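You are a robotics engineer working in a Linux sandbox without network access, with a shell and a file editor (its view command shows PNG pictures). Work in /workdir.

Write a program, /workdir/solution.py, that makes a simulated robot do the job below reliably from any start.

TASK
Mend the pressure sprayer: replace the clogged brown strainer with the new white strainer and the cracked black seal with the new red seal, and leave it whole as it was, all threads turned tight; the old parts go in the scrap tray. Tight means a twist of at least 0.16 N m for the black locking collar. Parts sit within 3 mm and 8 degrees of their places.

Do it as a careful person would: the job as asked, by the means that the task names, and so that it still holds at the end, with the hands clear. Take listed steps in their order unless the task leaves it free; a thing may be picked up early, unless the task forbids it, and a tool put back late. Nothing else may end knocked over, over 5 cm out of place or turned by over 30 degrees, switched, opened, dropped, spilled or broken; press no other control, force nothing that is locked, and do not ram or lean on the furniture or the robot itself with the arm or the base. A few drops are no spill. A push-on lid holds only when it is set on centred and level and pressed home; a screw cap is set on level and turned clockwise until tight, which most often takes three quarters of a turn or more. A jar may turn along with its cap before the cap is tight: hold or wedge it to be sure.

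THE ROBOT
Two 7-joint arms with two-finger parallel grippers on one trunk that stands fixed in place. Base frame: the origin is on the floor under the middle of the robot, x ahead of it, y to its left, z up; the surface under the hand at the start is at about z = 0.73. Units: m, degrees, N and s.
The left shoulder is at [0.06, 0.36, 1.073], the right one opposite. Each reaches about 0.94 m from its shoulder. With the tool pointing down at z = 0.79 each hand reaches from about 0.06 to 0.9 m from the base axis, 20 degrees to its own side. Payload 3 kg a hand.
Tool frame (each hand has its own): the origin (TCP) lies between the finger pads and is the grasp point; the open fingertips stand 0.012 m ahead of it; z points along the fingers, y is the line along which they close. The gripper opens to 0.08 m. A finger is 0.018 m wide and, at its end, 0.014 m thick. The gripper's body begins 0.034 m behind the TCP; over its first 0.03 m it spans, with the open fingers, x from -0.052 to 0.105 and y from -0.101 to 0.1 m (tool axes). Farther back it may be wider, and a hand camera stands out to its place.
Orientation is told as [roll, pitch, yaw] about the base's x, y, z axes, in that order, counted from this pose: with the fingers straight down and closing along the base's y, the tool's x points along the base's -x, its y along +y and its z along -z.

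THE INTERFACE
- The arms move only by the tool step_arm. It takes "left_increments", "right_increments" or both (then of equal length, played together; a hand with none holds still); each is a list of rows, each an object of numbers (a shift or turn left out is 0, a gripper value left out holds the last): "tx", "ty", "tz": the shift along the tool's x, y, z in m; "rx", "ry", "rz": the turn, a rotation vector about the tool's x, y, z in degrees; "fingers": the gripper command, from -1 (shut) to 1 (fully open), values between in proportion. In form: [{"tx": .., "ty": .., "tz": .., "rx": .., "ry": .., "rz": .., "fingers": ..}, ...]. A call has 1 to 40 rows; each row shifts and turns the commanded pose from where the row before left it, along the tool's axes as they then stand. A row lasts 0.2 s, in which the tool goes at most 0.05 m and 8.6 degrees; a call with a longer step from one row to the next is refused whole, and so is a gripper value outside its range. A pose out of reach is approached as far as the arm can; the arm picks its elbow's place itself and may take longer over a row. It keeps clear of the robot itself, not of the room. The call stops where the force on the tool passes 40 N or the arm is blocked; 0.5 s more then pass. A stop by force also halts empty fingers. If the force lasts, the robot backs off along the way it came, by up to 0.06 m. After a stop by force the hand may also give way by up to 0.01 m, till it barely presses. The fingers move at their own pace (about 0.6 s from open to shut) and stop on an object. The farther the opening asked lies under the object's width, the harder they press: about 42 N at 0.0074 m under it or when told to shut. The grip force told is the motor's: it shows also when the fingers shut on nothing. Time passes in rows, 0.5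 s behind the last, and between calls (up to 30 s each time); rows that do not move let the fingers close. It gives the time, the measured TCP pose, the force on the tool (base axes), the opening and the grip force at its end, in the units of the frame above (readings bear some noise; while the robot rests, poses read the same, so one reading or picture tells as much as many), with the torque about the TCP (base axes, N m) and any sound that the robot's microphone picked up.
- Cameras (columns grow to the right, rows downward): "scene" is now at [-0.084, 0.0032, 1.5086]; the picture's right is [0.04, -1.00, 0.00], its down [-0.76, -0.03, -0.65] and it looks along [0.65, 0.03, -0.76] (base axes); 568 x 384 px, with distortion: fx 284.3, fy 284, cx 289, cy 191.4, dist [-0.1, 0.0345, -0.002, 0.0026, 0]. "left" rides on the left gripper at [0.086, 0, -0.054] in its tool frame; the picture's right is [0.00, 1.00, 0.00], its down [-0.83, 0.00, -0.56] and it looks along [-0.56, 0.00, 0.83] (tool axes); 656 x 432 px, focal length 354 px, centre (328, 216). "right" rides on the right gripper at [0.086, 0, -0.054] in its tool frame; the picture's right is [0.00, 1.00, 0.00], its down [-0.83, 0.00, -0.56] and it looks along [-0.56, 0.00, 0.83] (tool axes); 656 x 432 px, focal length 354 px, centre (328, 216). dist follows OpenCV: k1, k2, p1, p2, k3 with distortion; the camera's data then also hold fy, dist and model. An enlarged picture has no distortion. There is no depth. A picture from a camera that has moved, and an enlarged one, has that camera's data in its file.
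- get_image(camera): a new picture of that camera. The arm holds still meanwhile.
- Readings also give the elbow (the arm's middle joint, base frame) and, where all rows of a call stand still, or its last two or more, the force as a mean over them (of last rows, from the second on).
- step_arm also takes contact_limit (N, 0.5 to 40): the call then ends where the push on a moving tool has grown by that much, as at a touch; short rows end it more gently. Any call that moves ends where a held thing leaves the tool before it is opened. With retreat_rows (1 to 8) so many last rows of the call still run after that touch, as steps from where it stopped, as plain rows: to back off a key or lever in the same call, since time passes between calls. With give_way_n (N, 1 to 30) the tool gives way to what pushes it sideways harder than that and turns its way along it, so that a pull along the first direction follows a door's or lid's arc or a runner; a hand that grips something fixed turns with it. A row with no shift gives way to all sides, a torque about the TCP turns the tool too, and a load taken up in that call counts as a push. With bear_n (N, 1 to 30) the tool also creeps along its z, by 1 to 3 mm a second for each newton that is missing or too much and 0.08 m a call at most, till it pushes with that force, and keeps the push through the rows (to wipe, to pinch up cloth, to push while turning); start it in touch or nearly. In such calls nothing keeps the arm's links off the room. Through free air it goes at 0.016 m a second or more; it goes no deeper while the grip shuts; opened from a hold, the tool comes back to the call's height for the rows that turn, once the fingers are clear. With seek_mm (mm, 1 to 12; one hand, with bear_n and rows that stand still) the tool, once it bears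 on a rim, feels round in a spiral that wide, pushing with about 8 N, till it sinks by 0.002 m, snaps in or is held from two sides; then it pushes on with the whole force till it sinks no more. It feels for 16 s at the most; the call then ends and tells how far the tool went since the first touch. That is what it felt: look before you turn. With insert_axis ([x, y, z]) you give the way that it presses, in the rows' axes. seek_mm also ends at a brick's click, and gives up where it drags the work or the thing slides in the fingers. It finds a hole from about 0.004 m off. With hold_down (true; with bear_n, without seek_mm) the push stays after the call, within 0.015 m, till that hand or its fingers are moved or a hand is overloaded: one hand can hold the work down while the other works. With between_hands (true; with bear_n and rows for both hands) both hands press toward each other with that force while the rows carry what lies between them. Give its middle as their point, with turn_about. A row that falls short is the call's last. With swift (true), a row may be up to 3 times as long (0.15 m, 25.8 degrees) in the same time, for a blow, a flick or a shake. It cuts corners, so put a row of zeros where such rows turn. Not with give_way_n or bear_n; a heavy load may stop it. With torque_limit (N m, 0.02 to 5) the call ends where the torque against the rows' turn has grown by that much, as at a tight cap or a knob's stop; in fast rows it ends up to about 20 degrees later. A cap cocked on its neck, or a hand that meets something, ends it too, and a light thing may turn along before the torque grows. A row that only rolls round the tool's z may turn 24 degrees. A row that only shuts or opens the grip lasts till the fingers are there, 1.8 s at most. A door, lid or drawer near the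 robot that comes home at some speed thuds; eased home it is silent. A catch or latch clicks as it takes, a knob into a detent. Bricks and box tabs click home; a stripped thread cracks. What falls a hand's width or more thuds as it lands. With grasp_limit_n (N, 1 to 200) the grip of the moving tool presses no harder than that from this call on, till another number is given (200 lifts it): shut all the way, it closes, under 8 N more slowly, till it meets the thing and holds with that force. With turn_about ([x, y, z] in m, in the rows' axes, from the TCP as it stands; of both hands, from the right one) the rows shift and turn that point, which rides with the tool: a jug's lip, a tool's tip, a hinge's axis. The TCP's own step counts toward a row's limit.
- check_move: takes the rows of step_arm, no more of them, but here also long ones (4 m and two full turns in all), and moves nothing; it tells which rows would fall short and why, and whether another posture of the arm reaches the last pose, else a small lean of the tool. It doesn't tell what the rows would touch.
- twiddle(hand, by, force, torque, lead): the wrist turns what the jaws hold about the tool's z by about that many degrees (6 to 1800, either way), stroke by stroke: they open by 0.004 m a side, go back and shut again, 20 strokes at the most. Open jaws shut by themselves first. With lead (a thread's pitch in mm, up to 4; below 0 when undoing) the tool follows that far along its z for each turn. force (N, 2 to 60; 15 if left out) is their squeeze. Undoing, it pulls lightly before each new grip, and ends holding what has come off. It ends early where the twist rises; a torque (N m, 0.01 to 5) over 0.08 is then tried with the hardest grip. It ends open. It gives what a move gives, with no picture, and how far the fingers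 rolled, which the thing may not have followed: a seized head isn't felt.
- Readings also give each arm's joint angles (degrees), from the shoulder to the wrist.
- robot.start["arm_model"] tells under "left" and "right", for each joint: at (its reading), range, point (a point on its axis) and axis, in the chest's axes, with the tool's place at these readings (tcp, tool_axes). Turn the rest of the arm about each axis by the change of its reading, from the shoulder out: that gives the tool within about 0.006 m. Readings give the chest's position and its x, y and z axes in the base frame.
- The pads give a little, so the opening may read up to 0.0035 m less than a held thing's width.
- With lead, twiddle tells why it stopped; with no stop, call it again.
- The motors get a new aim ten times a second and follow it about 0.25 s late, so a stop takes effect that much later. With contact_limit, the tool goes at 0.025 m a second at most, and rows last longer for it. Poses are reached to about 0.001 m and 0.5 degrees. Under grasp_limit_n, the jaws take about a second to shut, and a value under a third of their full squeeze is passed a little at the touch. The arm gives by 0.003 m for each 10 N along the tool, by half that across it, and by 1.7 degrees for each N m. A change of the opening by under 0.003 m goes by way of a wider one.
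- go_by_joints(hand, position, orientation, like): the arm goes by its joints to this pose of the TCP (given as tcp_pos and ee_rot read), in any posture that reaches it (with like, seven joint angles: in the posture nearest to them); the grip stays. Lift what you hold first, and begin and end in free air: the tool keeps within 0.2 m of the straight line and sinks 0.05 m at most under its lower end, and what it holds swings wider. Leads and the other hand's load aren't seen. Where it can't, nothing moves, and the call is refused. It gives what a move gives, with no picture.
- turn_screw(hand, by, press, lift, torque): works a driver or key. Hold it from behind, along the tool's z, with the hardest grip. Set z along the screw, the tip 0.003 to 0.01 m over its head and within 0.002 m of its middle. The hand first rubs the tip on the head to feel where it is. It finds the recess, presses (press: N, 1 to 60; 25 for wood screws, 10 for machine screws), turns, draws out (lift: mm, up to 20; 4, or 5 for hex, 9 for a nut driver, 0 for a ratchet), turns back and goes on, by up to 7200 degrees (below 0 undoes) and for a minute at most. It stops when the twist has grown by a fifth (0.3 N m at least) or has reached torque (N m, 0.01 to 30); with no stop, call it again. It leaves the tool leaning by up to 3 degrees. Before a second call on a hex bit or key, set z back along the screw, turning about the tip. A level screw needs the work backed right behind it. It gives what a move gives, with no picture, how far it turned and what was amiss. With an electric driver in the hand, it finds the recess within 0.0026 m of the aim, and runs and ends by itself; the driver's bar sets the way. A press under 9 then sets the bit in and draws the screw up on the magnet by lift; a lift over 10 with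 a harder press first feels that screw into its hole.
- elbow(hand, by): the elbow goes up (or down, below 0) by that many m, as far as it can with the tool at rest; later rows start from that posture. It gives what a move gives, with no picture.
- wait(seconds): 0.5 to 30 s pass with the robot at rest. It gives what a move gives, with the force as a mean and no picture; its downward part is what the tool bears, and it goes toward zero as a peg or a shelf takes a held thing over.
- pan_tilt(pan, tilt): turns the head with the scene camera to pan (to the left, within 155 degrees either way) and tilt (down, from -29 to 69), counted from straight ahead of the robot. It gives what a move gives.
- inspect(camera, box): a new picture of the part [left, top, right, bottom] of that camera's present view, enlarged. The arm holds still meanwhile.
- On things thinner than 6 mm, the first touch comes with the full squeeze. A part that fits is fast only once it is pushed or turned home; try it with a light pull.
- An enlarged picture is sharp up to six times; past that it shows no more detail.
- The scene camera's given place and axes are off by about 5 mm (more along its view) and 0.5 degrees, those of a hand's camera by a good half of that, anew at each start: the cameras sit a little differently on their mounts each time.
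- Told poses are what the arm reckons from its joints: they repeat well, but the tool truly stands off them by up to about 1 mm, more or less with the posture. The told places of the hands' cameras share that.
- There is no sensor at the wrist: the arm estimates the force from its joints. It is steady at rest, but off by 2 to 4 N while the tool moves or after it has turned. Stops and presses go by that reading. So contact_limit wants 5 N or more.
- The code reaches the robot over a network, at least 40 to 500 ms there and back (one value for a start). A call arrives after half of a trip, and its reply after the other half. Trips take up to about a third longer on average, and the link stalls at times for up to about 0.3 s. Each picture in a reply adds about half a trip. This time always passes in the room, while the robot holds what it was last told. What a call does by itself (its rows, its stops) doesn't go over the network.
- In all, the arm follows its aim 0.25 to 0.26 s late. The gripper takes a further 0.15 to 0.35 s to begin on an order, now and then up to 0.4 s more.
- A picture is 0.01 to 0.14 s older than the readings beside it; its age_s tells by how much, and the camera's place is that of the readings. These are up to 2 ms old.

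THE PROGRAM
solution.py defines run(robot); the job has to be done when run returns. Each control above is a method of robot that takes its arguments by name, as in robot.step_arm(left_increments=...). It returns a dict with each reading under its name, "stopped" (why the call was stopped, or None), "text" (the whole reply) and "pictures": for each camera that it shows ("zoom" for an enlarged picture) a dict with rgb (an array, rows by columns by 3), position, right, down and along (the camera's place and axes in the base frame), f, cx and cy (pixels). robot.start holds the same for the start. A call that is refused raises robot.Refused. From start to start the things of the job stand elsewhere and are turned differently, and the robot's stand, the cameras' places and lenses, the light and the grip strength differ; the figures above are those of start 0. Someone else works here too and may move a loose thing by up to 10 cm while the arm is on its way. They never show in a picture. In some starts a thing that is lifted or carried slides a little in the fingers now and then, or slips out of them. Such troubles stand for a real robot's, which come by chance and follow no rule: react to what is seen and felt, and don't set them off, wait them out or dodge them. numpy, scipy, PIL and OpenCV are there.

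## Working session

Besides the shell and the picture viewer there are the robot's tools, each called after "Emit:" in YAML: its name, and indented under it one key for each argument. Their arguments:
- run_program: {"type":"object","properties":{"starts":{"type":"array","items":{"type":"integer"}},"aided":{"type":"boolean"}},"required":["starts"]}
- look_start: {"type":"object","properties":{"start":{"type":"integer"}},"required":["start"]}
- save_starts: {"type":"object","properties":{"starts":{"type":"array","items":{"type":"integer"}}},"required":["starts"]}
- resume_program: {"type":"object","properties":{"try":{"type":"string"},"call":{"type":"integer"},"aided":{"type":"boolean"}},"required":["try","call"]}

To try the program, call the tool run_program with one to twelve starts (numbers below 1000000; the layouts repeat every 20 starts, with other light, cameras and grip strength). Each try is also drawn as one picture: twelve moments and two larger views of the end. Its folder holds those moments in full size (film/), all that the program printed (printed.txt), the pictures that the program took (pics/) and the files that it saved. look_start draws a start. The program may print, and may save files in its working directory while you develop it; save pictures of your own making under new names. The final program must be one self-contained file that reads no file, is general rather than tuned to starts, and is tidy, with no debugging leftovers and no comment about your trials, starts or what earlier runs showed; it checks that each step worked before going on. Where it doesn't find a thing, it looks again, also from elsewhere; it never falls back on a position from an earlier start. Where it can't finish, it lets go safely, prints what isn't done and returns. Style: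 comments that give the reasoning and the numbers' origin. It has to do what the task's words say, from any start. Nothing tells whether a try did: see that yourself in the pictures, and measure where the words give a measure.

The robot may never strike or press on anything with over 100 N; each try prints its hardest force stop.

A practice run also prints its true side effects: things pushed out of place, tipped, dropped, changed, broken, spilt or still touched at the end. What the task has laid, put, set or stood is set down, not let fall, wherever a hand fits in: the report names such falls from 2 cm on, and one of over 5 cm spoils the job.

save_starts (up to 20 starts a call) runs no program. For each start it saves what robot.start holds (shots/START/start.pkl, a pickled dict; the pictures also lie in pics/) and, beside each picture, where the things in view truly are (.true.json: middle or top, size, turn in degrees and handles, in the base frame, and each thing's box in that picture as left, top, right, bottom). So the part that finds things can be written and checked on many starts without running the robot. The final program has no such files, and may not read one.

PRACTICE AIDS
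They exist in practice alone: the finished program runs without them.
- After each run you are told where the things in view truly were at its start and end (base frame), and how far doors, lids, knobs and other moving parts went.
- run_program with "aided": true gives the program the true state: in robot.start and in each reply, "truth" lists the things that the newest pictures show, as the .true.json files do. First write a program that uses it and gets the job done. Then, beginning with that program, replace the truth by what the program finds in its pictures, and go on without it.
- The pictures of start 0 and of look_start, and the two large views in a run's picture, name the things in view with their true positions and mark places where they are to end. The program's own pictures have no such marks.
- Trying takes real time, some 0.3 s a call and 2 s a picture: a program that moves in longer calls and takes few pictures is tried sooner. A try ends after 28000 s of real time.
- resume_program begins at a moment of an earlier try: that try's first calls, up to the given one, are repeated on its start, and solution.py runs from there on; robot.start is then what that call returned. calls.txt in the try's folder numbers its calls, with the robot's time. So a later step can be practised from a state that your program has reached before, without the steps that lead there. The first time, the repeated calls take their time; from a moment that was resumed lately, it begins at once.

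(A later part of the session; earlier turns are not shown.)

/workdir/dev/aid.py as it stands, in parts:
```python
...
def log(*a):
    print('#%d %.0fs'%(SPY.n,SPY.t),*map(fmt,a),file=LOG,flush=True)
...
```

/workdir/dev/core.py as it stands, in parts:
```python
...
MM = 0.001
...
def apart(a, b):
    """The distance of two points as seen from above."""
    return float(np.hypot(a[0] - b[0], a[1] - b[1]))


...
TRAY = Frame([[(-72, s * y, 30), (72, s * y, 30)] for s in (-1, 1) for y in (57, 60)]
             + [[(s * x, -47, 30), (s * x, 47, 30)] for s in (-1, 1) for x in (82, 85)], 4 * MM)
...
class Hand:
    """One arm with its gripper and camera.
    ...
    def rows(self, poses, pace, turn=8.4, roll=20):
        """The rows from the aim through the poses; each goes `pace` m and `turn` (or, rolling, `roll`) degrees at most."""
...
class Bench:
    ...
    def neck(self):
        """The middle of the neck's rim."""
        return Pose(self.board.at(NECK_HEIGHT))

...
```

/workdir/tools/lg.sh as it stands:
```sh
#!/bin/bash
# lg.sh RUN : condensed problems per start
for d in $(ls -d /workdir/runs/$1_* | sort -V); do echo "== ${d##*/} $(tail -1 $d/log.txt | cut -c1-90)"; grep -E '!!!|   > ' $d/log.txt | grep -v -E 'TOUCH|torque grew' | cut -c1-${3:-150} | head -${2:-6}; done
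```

Emit:
run_program:
  starts: [22,44,33,34,36,39,31,27]
  aided: true

```text
start 22: the program ran to its end; ended at 619 s after 429 calls; force stops 0; side effects: none; picture: runs/018_start22/film.png
truly, at the start (base frame, m): new white strainer middle [0.558, -0.068, 0.78], turned 122.0 degrees; new red seal middle [0.578, -0.187, 0.738], turned -105.0 degrees; yellow-handled air pump middle [0.455, 0.14, 0.917], turned -90.0 degrees; black locking collar middle [0.455, 0.14, 0.922], turned -90.0 degrees; scrap tray top [0.383, -0.065, 0.742], turned -90.0 degrees; white spray button middle [0.562, -0.255, 0.839], slid to -0.0 (shut 0.0, open 0.005); white spray head middle [0.562, -0.255, 0.807], turned 70.0 degrees; pink spray button middle [0.632, -0.282, 0.837], slid to -0.0 (shut 0.0, open 0.005); pink spray head middle [0.632, -0.282, 0.805], turned -140.0 degrees; purple spray button middle [0.689, -0.273, 0.837], slid to -0.0 (shut 0.0, open 0.005); purple spray head middle [0.689, -0.273, 0.805], turned -30.0 degrees; flip lid of the solution bottle middle [0.794, -0.289, 0.893], turned to -0.0 degrees (shut 0.0, open 150.0); teal cap middle [0.794, -0.289, 0.883], turned 160.0 degrees; white-topped spray bottle middle [0.562, -0.255, 0.777], turned 70.0 degrees; dip tube of the white head middle [0.562, -0.251, 0.756], turned to -0.1 degrees (shut -32.0, open 32.0); pink-topped spray bottle middle [0.632, -0.282, 0.776], turned -140.0 degrees
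truly, at the end (base frame, m): new white strainer middle [0.455, 0.14, 0.881], turned 108.0 degrees; yellow-handled air pump middle [0.455, 0.14, 0.917], turned -7.0 degrees; black locking collar middle [0.455, 0.14, 0.922], turned 4.0 degrees; clogged brown strainer middle [0.403, -0.024, 0.784], turned -148.0 degrees; cracked black seal middle [0.384, -0.076, 0.748], turned 152.0 degrees; scrap tray top [0.383, -0.065, 0.742], turned -90.0 degrees; white spray button middle [0.562, -0.255, 0.839], slid to -0.0 (shut 0.0, open 0.005); white spray head middle [0.562, -0.255, 0.807], turned 70.0 degrees; pressure sprayer tank middle [0.455, 0.147, 0.826], turned -91.0 degrees; blue spray button middle [0.57, 0.55, 0.837], slid to -0.0 (shut 0.0, open 0.005)
truly, parts that move: white spray button slides from 0 (shut) to 5 (open) mm: -0 at the start, -0 to -0 on the way, -0 at the end; pink spray button slides from 0 (shut) to 5 (open) mm: -0 at the start, -0 to -0 on the way, -0 at the end; purple spray button slides from 0 (shut) to 5 (open) mm: -0 at the start, -0 to -0 on the way, -0 at the end; flip lid of the solution bottle turns from 0 (shut) to 150 (open) degrees: -0 at the start, -0 to -0 on the way, -0 at the end; dip tube of the white head turns from -32 (shut) to 32 (open) degrees: -0.1 at the start, -0.1 to -0.1 on the way, -0.1 at the end; blue spray button slides from 0 (shut) to 5 (open) mm: -0 at the start, -0 to -0 on the way, -0 at the end; green spray button slides from 0 (shut) to 5 (open) mm: -0 at the start, -0 to -0 on the way, -0 at the end; dip tube of the pink head turns from -32 (shut) to 32 (open) degrees: -0.1 at the start, -0.1 to -0.1 on the way, -0.1 at the end
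The sprayer is mended and the old parts are in the scrap tray.

start 44: the program ran to its end; ended at 586 s after 423 calls; force stops 0; side effects: none; picture: runs/018_start44/film.png
truly, at the start (base frame, m): new white strainer middle [0.605, 0.015, 0.78], turned -43.0 degrees; new red seal middle [0.559, -0.075, 0.744], turned -45.0 degrees; yellow-handled air pump middle [0.505, 0.14, 0.917], turned -90.0 degrees; black locking collar middle [0.505, 0.14, 0.922], turned -90.0 degrees; scrap tray top [0.433, -0.065, 0.742], turned -90.0 degrees; white spray button middle [0.612, -0.255, 0.839], slid to -0.0 (shut 0.0, open 0.005); pressure sprayer tank middle [0.505, 0.147, 0.826], turned -90.0 degrees; white spray head middle [0.612, -0.255, 0.807], turned 70.0 degrees; pink spray button middle [0.682, -0.282, 0.837], slid to -0.0 (shut 0.0, open 0.005); pink spray head middle [0.682, -0.282, 0.805], turned -140.0 degrees; purple spray button middle [0.739, -0.273, 0.837], slid to -0.0 (shut 0.0, open 0.005); white-topped spray bottle middle [0.612, -0.255, 0.777], turned 70.0 degrees; purple spray head middle [0.739, -0.273, 0.805], turned -30.0 degrees; dip tube of the white head middle [0.612, -0.251, 0.756], turned to -0.1 degrees (shut -32.0, open 32.0); scrap tray middle [0.433, -0.065, 0.753], turned -90.0 degrees; sprayer repair board middle [0.495, 0.14, 0.756], turned -90.0 degrees
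truly, at the end (base frame, m): new white strainer middle [0.505, 0.14, 0.881], turned 120.0 degrees; new red seal middle [0.505, 0.14, 0.926], turned -52.0 degrees; yellow-handled air pump middle [0.505, 0.14, 0.917], turned -11.0 degrees; black locking collar middle [0.505, 0.14, 0.922], turned -4.0 degrees; clogged brown strainer middle [0.412, -0.017, 0.784], turned -149.0 degrees; cracked black seal middle [0.433, -0.066, 0.748], turned 136.0 degrees; scrap tray top [0.433, -0.065, 0.742], turned -90.0 degrees; white spray button middle [0.612, -0.255, 0.839], slid to -0.0 (shut 0.0, open 0.005)
truly, parts that move: white spray button slides from 0 (shut) to 5 (open) mm: -0 at the start, -0 to -0 on the way, -0 at the end; pink spray button slides from 0 (shut) to 5 (open) mm: -0 at the start, -0 to -0 on the way, -0 at the end; purple spray button slides from 0 (shut) to 5 (open) mm: -0 at the start, -0 to -0 on the way, -0 at the end; dip tube of the white head turns from -32 (shut) to 32 (open) degrees: -0.1 at the start, -0.1 to -0.1 on the way, -0.1 at the end; flip lid of the solution bottle turns from 0 (shut) to 150 (open) degrees: -0 at the start, -0 to -0 on the way, -0 at the end; blue spray button slides from 0 (shut) to 5 (open) mm: -0 at the start, -0 to -0 on the way, -0 at the end; green spray button slides from 0 (shut) to 5 (open) mm: -0 at the start, -0 to -0 on the way, -0 at the end; dip tube of the green head turns from -32 (shut) to 32 (open) degrees: -0.1 at the start, -0.1 to -0.1 on the way, -0.1 at the end
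The sprayer is mended and the old parts are in the scrap tray.

start 33: the program ran to its end; ended at 581 s after 419 calls; force stops 0; side effects: none; picture: runs/018_start33/film.png
truly, at the start (base frame, m): new white strainer middle [0.739, 0.009, 0.78], turned -47.0 degrees; new red seal middle [0.732, 0.089, 0.744], turned 128.0 degrees; yellow-handled air pump middle [0.605, 0.14, 0.917], turned -90.0 degrees; black locking collar middle [0.605, 0.14, 0.922], turned -90.0 degrees; scrap tray top [0.533, -0.065, 0.742], turned -90.0 degrees; white spray button middle [0.713, -0.255, 0.839], slid to -0.0 (shut 0.0, open 0.005); scrap tray middle [0.533, -0.065, 0.753], turned -90.0 degrees; white spray head middle [0.713, -0.255, 0.807], turned 70.0 degrees; pressure sprayer tank middle [0.605, 0.147, 0.826], turned -90.0 degrees; blue spray button middle [0.72, 0.55, 0.837], slid to -0.0 (shut 0.0, open 0.005); blue spray head middle [0.72, 0.55, 0.805], turned 0.0 degrees; pink spray button middle [0.782, -0.281, 0.837], slid to -0.0 (shut 0.0, open 0.005)
truly, at the end (base frame, m): new white strainer middle [0.605, 0.14, 0.881], turned 6.0 degrees; new red seal middle [0.605, 0.14, 0.926], turned 84.0 degrees; yellow-handled air pump middle [0.605, 0.141, 0.917], turned -5.0 degrees; black locking collar middle [0.605, 0.14, 0.922], turned 6.0 degrees; clogged brown strainer middle [0.553, -0.016, 0.784], turned 144.0 degrees; cracked black seal middle [0.532, -0.066, 0.748], turned -88.0 degrees; scrap tray top [0.533, -0.065, 0.742], turned -90.0 degrees
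truly, parts that move: white spray button slides from 0 (shut) to 5 (open) mm: -0 at the start, -0 to -0 on the way, -0 at the end; blue spray button slides from 0 (shut) to 5 (open) mm: -0 at the start, -0 to -0 on the way, -0 at the end; pink spray button slides from 0 (shut) to 5 (open) mm: -0 at the start, -0 to -0 on the way, -0 at the end; dip tube of the white head turns from -32 (shut) to 32 (open) degrees: -0.1 at the start, -0.1 to -0.1 on the way, -0.1 at the end; green spray button slides from 0 (shut) to 5 (open) mm: -0 at the start, -0 to -0 on the way, -0 at the end; purple spray button slides from 0 (shut) to 5 (open) mm: -0 at the start, -0 to -0 on the way, -0 at the end; flip lid of the solution bottle turns from 0 (shut) to 150 (open) degrees: -0 at the start, -0 to -0 on the way, -0 at the end
The sprayer is mended and the old parts are in the scrap tray.

start 34: the program ran to its end; ended at 597 s after 453 calls; force stops 0; side effects: none; picture: runs/018_start34/film.png
truly, at the start (base frame, m): new white strainer middle [0.534, -0.012, 0.78], turned -70.0 degrees; new red seal middle [0.443, -0.111, 0.744], turned 65.0 degrees; yellow-handled air pump middle [0.405, 0.09, 0.917], turned -90.0 degrees; black locking collar middle [0.405, 0.09, 0.922], turned -90.0 degrees; scrap tray top [0.333, -0.115, 0.742], turned -90.0 degrees; flip lid of the solution bottle middle [0.744, -0.339, 0.893], turned to -0.0 degrees (shut 0.0, open 150.0); teal cap middle [0.744, -0.339, 0.883], turned 160.0 degrees; purple spray button middle [0.639, -0.323, 0.837], slid to -0.0 (shut 0.0, open 0.005); pink spray button middle [0.582, -0.332, 0.837], slid to -0.0 (shut 0.0, open 0.005); purple spray head middle [0.639, -0.323, 0.805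], turned -30.0 degrees; pink spray head middle [0.582, -0.332, 0.805], turned -140.0 degrees; blue spray button middle [0.52, 0.5, 0.837], slid to -0.0 (shut 0.0, open 0.005); white spray head middle [0.512, -0.305, 0.807], turned 70.0 degrees; green spray button middle [0.63, 0.52, 0.839], slid to -0.0 (shut 0.0, open 0.005); blue spray head middle [0.52, 0.5, 0.805], turned 0.0 degrees; solution bottle middle [0.744, -0.339, 0.808], turned 160.0 degrees
truly, at the end (base frame, m): new white strainer middle [0.404, 0.09, 0.881], turned -108.0 degrees; yellow-handled air pump middle [0.405, 0.09, 0.917], turned -16.0 degrees; black locking collar middle [0.405, 0.09, 0.922], turned -1.0 degrees; clogged brown strainer middle [0.313, -0.065, 0.784], turned -148.0 degrees; cracked black seal middle [0.333, -0.114, 0.748], turned -73.0 degrees; scrap tray top [0.333, -0.115, 0.742], turned -90.0 degrees; white spray button middle [0.512, -0.305, 0.839], slid to -0.0 (shut 0.0, open 0.005); white spray head middle [0.512, -0.305, 0.807], turned 70.0 degrees; blue spray button middle [0.52, 0.5, 0.837], slid to -0.0 (shut 0.0, open 0.005); blue spray head middle [0.52, 0.5, 0.805], turned 0.0 degrees; pink spray button middle [0.582, -0.332, 0.837], slid to -0.0 (shut 0.0, open 0.005); pink spray head middle [0.582, -0.332, 0.805], turned -140.0 degrees; white suction hose middle [0.328, 0.465, 0.734]; white-topped spray bottle middle [0.512, -0.305, 0.777], turned 70.0 degrees; orange hose coupling middle [0.448, 0.445, 0.737], turned -90.0 degrees
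truly, parts that move: flip lid of the solution bottle turns from 0 (shut) to 150 (open) degrees: -0 at the start, -0 to -0 on the way, -0 at the end; purple spray button slides from 0 (shut) to 5 (open) mm: -0 at the start, -0 to -0 on the way, -0 at the end; pink spray button slides from 0 (shut) to 5 (open) mm: -0 at the start, -0 to -0 on the way, -0 at the end; blue spray button slides from 0 (shut) to 5 (open) mm: -0 at the start, -0 to -0 on the way, -0 at the end; green spray button slides from 0 (shut) to 5 (open) mm: -0 at the start, -0 to -0 on the way, -0 at the end; dip tube of the purple head turns from -32 (shut) to 32 (open) degrees: -0.1 at the start, -0.1 to -0.1 on the way, -0.1 at the end; white spray button slides from 0 (shut) to 5 (open) mm: -0 at the start, -0 to -0 on the way, -0 at the end; dip tube of the white head turns from -32 (shut) to 32 (open) degrees: -0.1 at the start, -0.1 to -0.1 on the way, -0.1 at the end
Setback: the new seal does not sit right.
The sprayer is mended and the old parts are in the scrap tray.

start 36: the program ran to its end; ended at 636 s after 477 calls; force stops 0; side effects: none; picture: runs/018_start36/film.png
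truly, at the start (base frame, m): new white strainer middle [0.534, -0.001, 0.78], turned 164.0 degrees; new red seal middle [0.529, -0.107, 0.744], turned -80.0 degrees; yellow-handled air pump middle [0.405, 0.14, 0.917], turned -90.0 degrees; black locking collar middle [0.405, 0.14, 0.922], turned -90.0 degrees; scrap tray top [0.356, -0.066, 0.742], turned 91.0 degrees; flip lid of the solution bottle middle [0.744, -0.288, 0.893], turned to -0.0 degrees (shut 0.0, open 150.0); teal cap middle [0.744, -0.289, 0.883], turned 160.0 degrees; purple spray button middle [0.639, -0.273, 0.837], slid to -0.0 (shut 0.0, open 0.005); pink spray button middle [0.582, -0.281, 0.837], slid to -0.0 (shut 0.0, open 0.005); purple spray head middle [0.639, -0.273, 0.805], turned -30.0 degrees; pink spray head middle [0.582, -0.281, 0.805], turned -140.0 degrees; white spray head middle [0.513, -0.255, 0.807], turned 70.0 degrees; solution bottle middle [0.744, -0.289, 0.808], turned 160.0 degrees; purple-topped spray bottle middle [0.639, -0.273, 0.776], turned -30.0 degrees; pink-topped spray bottle middle [0.582, -0.281, 0.776], turned -140.0 degrees; white-topped spray bottle middle [0.513, -0.255, 0.777], turned 70.0 degrees
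truly, at the end (base frame, m): new white strainer middle [0.405, 0.141, 0.881], turned 135.0 degrees; yellow-handled air pump middle [0.405, 0.14, 0.917], turned -10.0 degrees; black locking collar middle [0.405, 0.141, 0.922], turned -2.0 degrees; clogged brown strainer middle [0.346, -0.017, 0.784], turned -134.0 degrees; cracked black seal middle [0.356, -0.076, 0.748], turned 151.0 degrees; scrap tray top [0.356, -0.066, 0.742], turned 91.0 degrees; white spray button middle [0.513, -0.255, 0.839], slid to -0.0 (shut 0.0, open 0.005); white spray head middle [0.513, -0.255, 0.807], turned 70.0 degrees; pink spray button middle [0.582, -0.281, 0.837], slid to -0.0 (shut 0.0, open 0.005); pressure sprayer tank middle [0.405, 0.148, 0.826], turned -90.0 degrees; blue spray head middle [0.52, 0.55, 0.805], turned 0.0 degrees; pink spray head middle [0.582, -0.281, 0.805], turned -140.0 degrees; white-topped spray bottle middle [0.513, -0.255, 0.777], turned 70.0 degrees
truly, parts that move: flip lid of the solution bottle turns from 0 (shut) to 150 (open) degrees: -0 at the start, -0 to -0 on the way, -0 at the end; purple spray button slides from 0 (shut) to 5 (open) mm: -0 at the start, -0 to -0 on the way, -0 at the end; pink spray button slides from 0 (shut) to 5 (open) mm: -0 at the start, -0 to -0 on the way, -0 at the end; white spray button slides from 0 (shut) to 5 (open) mm: -0 at the start, -0 to -0 on the way, -0 at the end; blue spray button slides from 0 (shut) to 5 (open) mm: -0 at the start, -0 to -0 on the way, -0 at the end; green spray button slides from 0 (shut) to 5 (open) mm: -0 at the start, -0 to -0 on the way, -0 at the end; dip tube of the white head turns from -32 (shut) to 32 (open) degrees: -0.1 at the start, -0.1 to -0.1 on the way, -0.1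 at the end; dip tube of the pink head turns from -32 (shut) to 32 (open) degrees: -0.1 at the start, -0.1 to -0.1 on the way, -0.1 at the end
Setback: the collar slipped out of the fingers.
The sprayer is mended and the old parts are in the scrap tray.

start 39: the program ran to its end; ended at 662 s after 440 calls; force stops 0; side effects: none; picture: runs/018_start39/film.png
truly, at the start (base frame, m): new white strainer middle [0.607, 0.065, 0.78], turned -75.0 degrees; new red seal middle [0.615, -0.182, 0.741], turned -180.0 degrees; yellow-handled air pump middle [0.505, 0.14, 0.917], turned -90.0 degrees; black locking collar middle [0.505, 0.14, 0.922], turned -90.0 degrees; scrap tray top [0.433, -0.065, 0.742], turned -90.0 degrees; white spray button middle [0.612, -0.255, 0.839], slid to -0.0 (shut 0.0, open 0.005); white spray head middle [0.612, -0.255, 0.807], turned 70.0 degrees; pink spray button middle [0.682, -0.282, 0.837], slid to -0.0 (shut 0.0, open 0.005); pink spray head middle [0.682, -0.282, 0.805], turned -140.0 degrees; purple spray button middle [0.739, -0.273, 0.837], slid to -0.0 (shut 0.0, open 0.005); white-topped spray bottle middle [0.612, -0.255, 0.777], turned 70.0 degrees; purple spray head middle [0.739, -0.273, 0.805], turned -30.0 degrees; dip tube of the white head middle [0.612, -0.251, 0.756], turned to -0.1 degrees (shut -32.0, open 32.0); pink-topped spray bottle middle [0.682, -0.282, 0.776], turned -140.0 degrees; scrap tray middle [0.433, -0.065, 0.753], turned -90.0 degrees; flip lid of the solution bottle middle [0.844, -0.289, 0.893], turned to -0.0 degrees (shut 0.0, open 150.0)
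truly, at the end (base frame, m): new white strainer middle [0.505, 0.14, 0.881], turned 84.0 degrees; yellow-handled air pump middle [0.504, 0.14, 0.917], turned -8.0 degrees; black locking collar middle [0.505, 0.14, 0.922], turned -8.0 degrees; clogged brown strainer middle [0.433, -0.014, 0.784], turned -148.0 degrees; cracked black seal middle [0.432, -0.066, 0.748], turned -88.0 degrees; scrap tray top [0.433, -0.065, 0.742], turned -90.0 degrees; white spray button middle [0.612, -0.255, 0.839], slid to -0.0 (shut 0.0, open 0.005)
truly, parts that move: white spray button slides from 0 (shut) to 5 (open) mm: -0 at the start, -0 to -0 on the way, -0 at the end; pink spray button slides from 0 (shut) to 5 (open) mm: -0 at the start, -0 to -0 on the way, -0 at the end; purple spray button slides from 0 (shut) to 5 (open) mm: -0 at the start, -0 to -0 on the way, -0 at the end; dip tube of the white head turns from -32 (shut) to 32 (open) degrees: -0.1 at the start, -0.1 to -0.1 on the way, -0.1 at the end; flip lid of the solution bottle turns from 0 (shut) to 150 (open) degrees: -0 at the start, -0 to -0 on the way, -0 at the end; blue spray button slides from 0 (shut) to 5 (open) mm: -0 at the start, -0 to -0 on the way, -0 at the end; green spray button slides from 0 (shut) to 5 (open) mm: -0 at the start, -0 to -0 on the way, -0 at the end; dip tube of the pink head turns from -32 (shut) to 32 (open) degrees: -0.1 at the start, -0.1 to -0.1 on the way, -0.1 at the end
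The sprayer is mended and the old parts are in the scrap tray.

start 31: the program ran to its end; ended at 577 s after 429 calls; force stops 0; side effects: none; picture: runs/018_start31/film.png
truly, at the start (base frame, m): new white strainer middle [0.536, 0.019, 0.78], turned -8.0 degrees; new red seal middle [0.502, 0.146, 0.744], turned 136.0 degrees; yellow-handled air pump middle [0.405, 0.14, 0.917], turned -90.0 degrees; black locking collar middle [0.405, 0.14, 0.922], turned -90.0 degrees; scrap tray top [0.333, -0.065, 0.742], turned -90.0 degrees; blue spray button middle [0.52, 0.55, 0.837], slid to -0.0 (shut 0.0, open 0.005); blue spray head middle [0.52, 0.55, 0.805], turned 0.0 degrees; green spray button middle [0.63, 0.57, 0.839], slid to -0.0 (shut 0.0, open 0.005); green spray head middle [0.63, 0.57, 0.807], turned -120.0 degrees; white spray button middle [0.512, -0.255, 0.839], slid to -0.0 (shut 0.0, open 0.005); blue-topped spray bottle middle [0.52, 0.55, 0.776], turned 0.0 degrees; white spray head middle [0.512, -0.255, 0.807], turned 70.0 degrees; pink spray button middle [0.582, -0.282, 0.837], slid to -0.0 (shut 0.0, open 0.005); orange hose coupling middle [0.448, 0.495, 0.737], turned -90.0 degrees; purple spray button middle [0.639, -0.273, 0.837], slid to -0.0 (shut 0.0, open 0.005); pink spray head middle [0.582, -0.282, 0.805], turned -140.0 degrees
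truly, at the end (base frame, m): new white strainer middle [0.405, 0.14, 0.881], turned 38.0 degrees; new red seal middle [0.404, 0.14, 0.926], turned -60.0 degrees; yellow-handled air pump middle [0.404, 0.14, 0.917], turned -15.0 degrees; black locking collar middle [0.405, 0.14, 0.922], turned -2.0 degrees; clogged brown strainer middle [0.323, -0.016, 0.784], turned -148.0 degrees; cracked black seal middle [0.333, -0.075, 0.748], turned 151.0 degrees; scrap tray top [0.333, -0.065, 0.742], turned -90.0 degrees; white spray button middle [0.512, -0.255, 0.839], slid to -0.0 (shut 0.0, open 0.005); white spray head middle [0.512, -0.255, 0.807], turned 70.0 degrees; blue spray button middle [0.52, 0.55, 0.837], slid to -0.0 (shut 0.0, open 0.005); pink spray button middle [0.582, -0.282, 0.837], slid to -0.0 (shut 0.0, open 0.005); pressure sprayer tank middle [0.405, 0.147, 0.826], turned -90.0 degrees; blue spray head middle [0.52, 0.55, 0.805], turned 0.0 degrees; pink spray head middle [0.582, -0.282, 0.805], turned -140.0 degrees
truly, parts that move: blue spray button slides from 0 (shut) to 5 (open) mm: -0 at the start, -0 to -0 on the way, -0 at the end; green spray button slides from 0 (shut) to 5 (open) mm: -0 at the start, -0 to -0 on the way, -0 at the end; white spray button slides from 0 (shut) to 5 (open) mm: -0 at the start, -0 to -0 on the way, -0 at the end; pink spray button slides from 0 (shut) to 5 (open) mm: -0 at the start, -0 to -0 on the way, -0 at the end; purple spray button slides from 0 (shut) to 5 (open) mm: -0 at the start, -0 to -0 on the way, -0 at the end; flip lid of the solution bottle turns from 0 (shut) to 150 (open) degrees: -0 at the start, -0 to -0 on the way, -0 at the end; dip tube of the white head turns from -32 (shut)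 to 32 (open) degrees: -0.1 at the start, -0.1 to -0.1 on the way, -0.1 at the end; dip tube of the green head turns from -32 (shut) to 32 (open) degrees: -0.1 at the start, -0.1 to -0.1 on the way, -0.1 at the end
The sprayer is mended and the old parts are in the scrap tray.

start 27: the program ran to its end; ended at 804 s after 474 calls; force stops 0; side effects: none; picture: runs/018_start27/film.png
truly, at the start (base frame, m): new white strainer middle [0.707, -0.218, 0.751], turned -145.0 degrees; new red seal middle [0.604, -0.132, 0.744], turned 47.0 degrees; yellow-handled air pump middle [0.555, 0.14, 0.917], turned -90.0 degrees; black locking collar middle [0.555, 0.14, 0.922], turned -90.0 degrees; scrap tray top [0.483, -0.065, 0.742], turned -90.0 degrees; white spray button middle [0.662, -0.255, 0.839], slid to -0.0 (shut 0.0, open 0.005); pressure sprayer tank middle [0.555, 0.147, 0.826], turned -90.0 degrees; white spray head middle [0.662, -0.255, 0.807], turned 69.0 degrees; pink spray button middle [0.734, -0.286, 0.837], slid to -0.0 (shut 0.0, open 0.005); pink spray head middle [0.734, -0.286, 0.805], turned -144.0 degrees; purple spray button middle [0.789, -0.273, 0.837], slid to -0.0 (shut 0.0, open 0.005); sprayer repair board middle [0.545, 0.14, 0.756], turned -90.0 degrees; purple spray head middle [0.789, -0.273, 0.805], turned -30.0 degrees; white-topped spray bottle middle [0.662, -0.255, 0.777], turned 69.0 degrees; flip lid of the solution bottle middle [0.894, -0.289, 0.893], turned to -0.0 degrees (shut 0.0, open 150.0); blue spray button middle [0.67, 0.55, 0.837], slid to -0.0 (shut 0.0, open 0.005)
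truly, at the end (base frame, m): new white strainer middle [0.554, 0.139, 0.881], turned 23.0 degrees; new red seal middle [0.554, 0.14, 0.926], turned -49.0 degrees; yellow-handled air pump middle [0.555, 0.14, 0.917], turned -5.0 degrees; black locking collar middle [0.555, 0.14, 0.922], turned 11.0 degrees; clogged brown strainer middle [0.465, -0.017, 0.784], turned -149.0 degrees; cracked black seal middle [0.483, -0.065, 0.748], turned -88.0 degrees; scrap tray top [0.483, -0.065, 0.742], turned -90.0 degrees
truly, parts that move: white spray button slides from 0 (shut) to 5 (open) mm: -0 at the start, -0 to -0 on the way, -0 at the end; pink spray button slides from 0 (shut) to 5 (open) mm: -0 at the start, -0 to -0 on the way, -0 at the end; purple spray button slides from 0 (shut) to 5 (open) mm: -0 at the start, -0 to -0 on the way, -0 at the end; flip lid of the solution bottle turns from 0 (shut) to 150 (open) degrees: -0 at the start, -0 to -0 on the way, -0 at the end; blue spray button slides from 0 (shut) to 5 (open) mm: -0 at the start, -0 to -0 on the way, -0 at the end; green spray button slides from 0 (shut) to 5 (open) mm: -0 at the start, -0 to -0 on the way, -0 at the end; dip tube of the white head turns from -32 (shut) to 32 (open) degrees: -0.1 at the start, -0.1 to -0.1 on the way, -0.1 at the end; dip tube of the purple head turns from -32 (shut) to 32 (open) degrees: -0.1 at the start, -0.1 to -0.1 on the way, -0.1 at the end
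Setback: no hand can get at the new strainer.
The sprayer is mended and the old parts are in the scrap tray.
```

```bash
cd /workdir; cp -r src /tmp/src_018; cat > tools/st.sh <<'EOF'
#!/bin/bash
# st.sh RUN: tightening strokes, pecks, tray check
for d in $(ls -d /workdir/runs/$1_* | sort -V); do f=$d/log.txt
echo "${d##*start}: T $(sed -n '/ tighten$/,$p' $f | grep turn_collar | awk '{printf "%.0f/%.0f ", -$4,-$6}') z$(grep collar_rise $f | tail -1 | awk '{print $10}' | tr -d ']') pecks $(grep -E 'feel 9.00 left [1-9]' $f | wc -l) tray $(grep 'put_down TRAY' $f | awk '{printf "%s ",$7}') mouth $(grep 'fit .* lower_into' $f | awk '{print $7}' | sort | head -2 | tr '\n' ' ') grip $(grep ' grip r' $f | sed 's/.* \([01]\.[0-9][0-9]\) \[.*was.*/\1/' | sort | head -1)"; done
EOF
chmod +x tools/st.sh; tools/st.sh 018; tools/lg.sh 018 4 140; grep -B8 -A14 'sit right' runs/018_start34/log.txt | cut -c1-140; grep -h -A1 -E 'fit .* lower_into STRAINER' runs/018*/log.txt | grep -v -E '^--|lower_into|grip|TOUCH' | head; grep -h 'see_on_tank new seal' runs/018*/log.txt | cut -c1-130
```

```text
22: T 270/270 270/270 270/270 45/45 45/38 45/9  z-10.7 pecks 0 tray 0.96 0.93  mouth 0.38 0.69  grip 0.78
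27: T 270/270 270/270 270/270 51/51 45/43 45/0  z-10.5 pecks 0 tray 0.89 0.92  mouth 0.67 0.69  grip 0.81
31: T 270/270 270/270 270/270 46/46 45/44 45/4  z-10.6 pecks 2 tray 0.89 0.87  mouth 0.44 0.62  grip 0.75
33: T 270/270 270/270 270/270 50/50 45/44 45/10  z-10.6 pecks 0 tray 0.91 0.82  mouth 0.69 0.69  grip 0.82
34: T 270/270 270/270 270/270 62/62 45/32 45/1  z-10.5 pecks 0 tray 0.83 0.90  mouth 0.49 0.64  grip 0.78
36: T 270/270 270/270 270/270 45/45 45/45 45/5  z-10.6 pecks 0 tray 0.92 0.94  mouth 0.74 0.76  grip 0.81
39: T 270/270 270/270 270/270 58/58 45/23 45/15  z-10.3 pecks 0 tray 0.89 0.93  mouth 0.62 0.71  grip 0.76
44: T 270/270 270/270 270/270 45/45 45/40 45/10  z-10.8 pecks 0 tray 0.90 0.98  mouth 0.68 0.68  grip 0.79
== 018_start22 #429 619s end cpu 31.84 []
== 018_start27 #474 804s end cpu 51.91 []
#228 387s !!! Mishap no hand can get at the new strainer
== 018_start31 #429 577s end cpu 31.71 []
== 018_start33 #419 581s end cpu 30.83 []
== 018_start34 #453 597s end cpu 32.72 []
#286 374s !!! Mishap the new seal does not sit right
== 018_start36 #477 636s end cpu 44.39 []
#350 462s      > step_arm stopped in row 9 (left hand): the held thing left the tool
#350 462s !!! Mishap the collar slipped out of the fingers
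== 018_start39 #440 662s end cpu 40.40 []
== 018_start44 #423 586s end cpu 31.43 []
#280 367s    grip r85 new seal 0.97 [0.1 -0.0 13.4] was [-0.0 -0.1 13.5] lean [-1.8 -0.2] err [0.2 0.3 0.8] ttilt 0
#280 367s    fit r86 lower_into STRAINER 0.81 [-0.7 -0.4 -74.9] tilt 0.00
#280 367s    fit r87 lower_into STRAINER 0.81 [-0.7 -0.4 -74.9] tilt 0.00
#282 370s      > step_arm stopped in row 5 (right hand): TOUCH
#282 370s    feel 8.12 left 3.71 off [0.6 0.6 0.0] F [2.2 -1.4 2.0]
#286 374s    rec r88 see_on_tank new seal OK 0.90 sc 0.60 tint 0.99 [-0.5 -0.8 7.3] tilt 3.89 err [-0.5 0.4 -0.2] ttilt 4
#286 374s    fit r89 see_on_tank SEAL 0.91 [-0.5 -0.9 7.4] tilt 3.99
#286 374s    fit r90 see_on_tank SEAL 0.70 [0.0 0.2 6.1] tilt 0.00
#286 374s !!! Mishap the new seal does not sit right
#286 374s install new seal
#292 382s    rec r91 see_on_tank new seal OK 0.87 sc 0.64 tint 0.98 [-0.4 -0.9 7.7] tilt 3.90 err [-0.6 0.4 0.2] ttilt 4
#292 382s    fit r92 see_on_tank SEAL 0.85 [-0.5 -0.8 7.8] tilt 4.08
#292 382s    fit r93 see_on_tank SEAL 0.61 [0.2 -0.5 6.0] tilt 0.00
#292 382s lift_off left new seal
#295 386s    feel 30.00 left 0.10 off [0.2 -0.2 0.1] F [1.7 0.8 1.3]
#296 388s    shut left True 45.00
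#299 390s    grip r94 new seal 0.87 [-0.7 -0.4 17.6] was [-0.3 -1.1 18.0] lean [2.4 2.7] err [-0.2 -0.5 0.6] ttilt 4
#299 390s    fit r95 lift_off STRAINER 0.68 [-0.7 0.0 -74.4] tilt 0.13
#299 390s lower_into left
#302 393s    grip r96 new seal 0.84 [-0.6 -0.4 17.5] was [-0.7 -0.4 17.6] lean [2.4 2.5] err [-0.2 -0.3 0.5] ttilt 1
#302 393s    fit r97 lower_into STRAINER 0.75 [-0.0 -0.1 -74.9] tilt 0.00
#302 393s    fit r98 lower_into STRAINER 0.77 [0.1 -0.1 -75.0] tilt 0.00
#305 395s    grip r99 new seal 0.92 [-0.4 -0.4 17.4] was [-0.6 -0.4 17.5] lean [2.1 2.8] err [-0.1 -0.5 0.7] ttilt 1
#282 403s    feel 8.45 left 1.67 off [0.6 -0.2 1.7] F [-0.6 -0.3 2.8]
#333 568s    feel 8.32 left 1.19 off [-0.0 0.3 1.2] F [-1.0 -0.4 3.6]
#284 378s    feel 8.05 left 0.82 off [0.4 -0.5 0.8] F [-0.1 -0.9 3.1]
#280 388s    feel 8.04 left 1.47 off [0.3 -0.3 1.5] F [0.1 -0.1 3.1]
#307 398s    feel 8.26 left 1.29 off [0.6 -0.5 1.3] F [-0.6 2.2 4.2]
#293 442s    feel 8.07 left 1.53 off [0.2 -0.1 1.5] F [-0.5 -0.7 2.9]
#282 384s    feel 8.41 left 1.26 off [0.4 -0.3 1.3] F [-1.9 -0.3 1.5]
#286 407s    rec r88 see_on_tank new seal OK 0.95 sc 0.68 tint 0.97 [-0.2 0.6 6.4] tilt 0.53 err [-0.1 -0.7 0.0] ttilt 0
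#337 573s    rec r95 see_on_tank new seal OK 0.94 sc 0.67 tint 0.97 [-1.2 -0.8 6.2] tilt 0.27 err [-0.2 0.1 -0.1] ttilt 0
#288 382s    rec r85 see_on_tank new seal OK 0.93 sc 0.65 tint 0.98 [-0.2 0.0 5.8] tilt 0.22 err [-0.1 -0.3 -0.1] ttilt 0
#284 391s    rec r85 see_on_tank new seal OK 0.95 sc 0.65 tint 0.98 [0.6 -0.2 6.1] tilt 0.40 err [0.7 -0.2 -0.1] ttilt 0
#286 374s    rec r88 see_on_tank new seal OK 0.90 sc 0.60 tint 0.99 [-0.5 -0.8 7.3] tilt 3.89 err [-0.5 0.4 -0.2] ttilt 4
#292 382s    rec r91 see_on_tank new seal OK 0.87 sc 0.64 tint 0.98 [-0.4 -0.9 7.7] tilt 3.90 err [-0.6 0.4 0.2] ttilt 4
#311 402s    rec r102 see_on_tank new seal OK 0.90 sc 0.63 tint 1.00 [0.2 -0.3 6.4] tilt 0.28 err [-1.0 0.5 0.9] ttilt 0
#286 377s    rec r87 see_on_tank new seal OK 0.95 sc 0.65 tint 0.95 [-0.2 -0.3 6.1] tilt 0.57 err [-0.4 -0.1 0.2] ttilt 0
#297 447s    rec r90 see_on_tank new seal OK 0.94 sc 0.70 tint 0.99 [-0.9 -0.5 6.0] tilt 0.59 err [0.2 0.2 0.2] ttilt 0
#286 388s    rec r88 see_on_tank new seal OK 0.94 sc 0.71 tint 0.98 [-0.3 -0.6 6.1] tilt 0.73 err [0.1 0.3 -0.2] ttilt 0
```

```bash
cd /workdir && cat > dev/drop.py <<'EOF'


DROP_P=0.45
def INJECT(spy):
    rng=np.random.default_rng(int(spy.start['pictures']['scene']['rgb'].sum())); S=dict(left=None,done=set())
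    _hold=Hand.hold
    def hold(self,part,pose):
        _hold(self,part,pose); key=(part.name,apart(pose.foot,JOB.bench.neck.foot)<.02 and not part.handled or part.name.startswith('old'))
        S['left']=None
        if key not in S['done'] and rng.random()<DROP_P: S['left']=int(rng.integers(4,20))
        S['done'].add(key)
    Hand.hold=hold
    _play=Hand.play
    def play(self,rows,**o):
        if self.part and S['left'] is not None and not o and rows and 'tx' in rows[0]:
            if len(rows)>=S['left']:
                k=S['left']; S['left']=None
                _play(self,rows[:k]); log('DROP',self.part.name,((self.pose@self.grip).foot-JOB.bench.board.foot)/MM)
                _play(self,[{'fingers':2*(self.width+.005)/.08-1}]); _play(self,[{'fingers':-1}]); self.stopped='the held thing left the tool'; return False
            S['left']-=len(rows)
        return _play(self,rows,**o)
    Hand.play=play
EOF
./mk dev/drop.py
```

```text
1898 /workdir/solution.py
```

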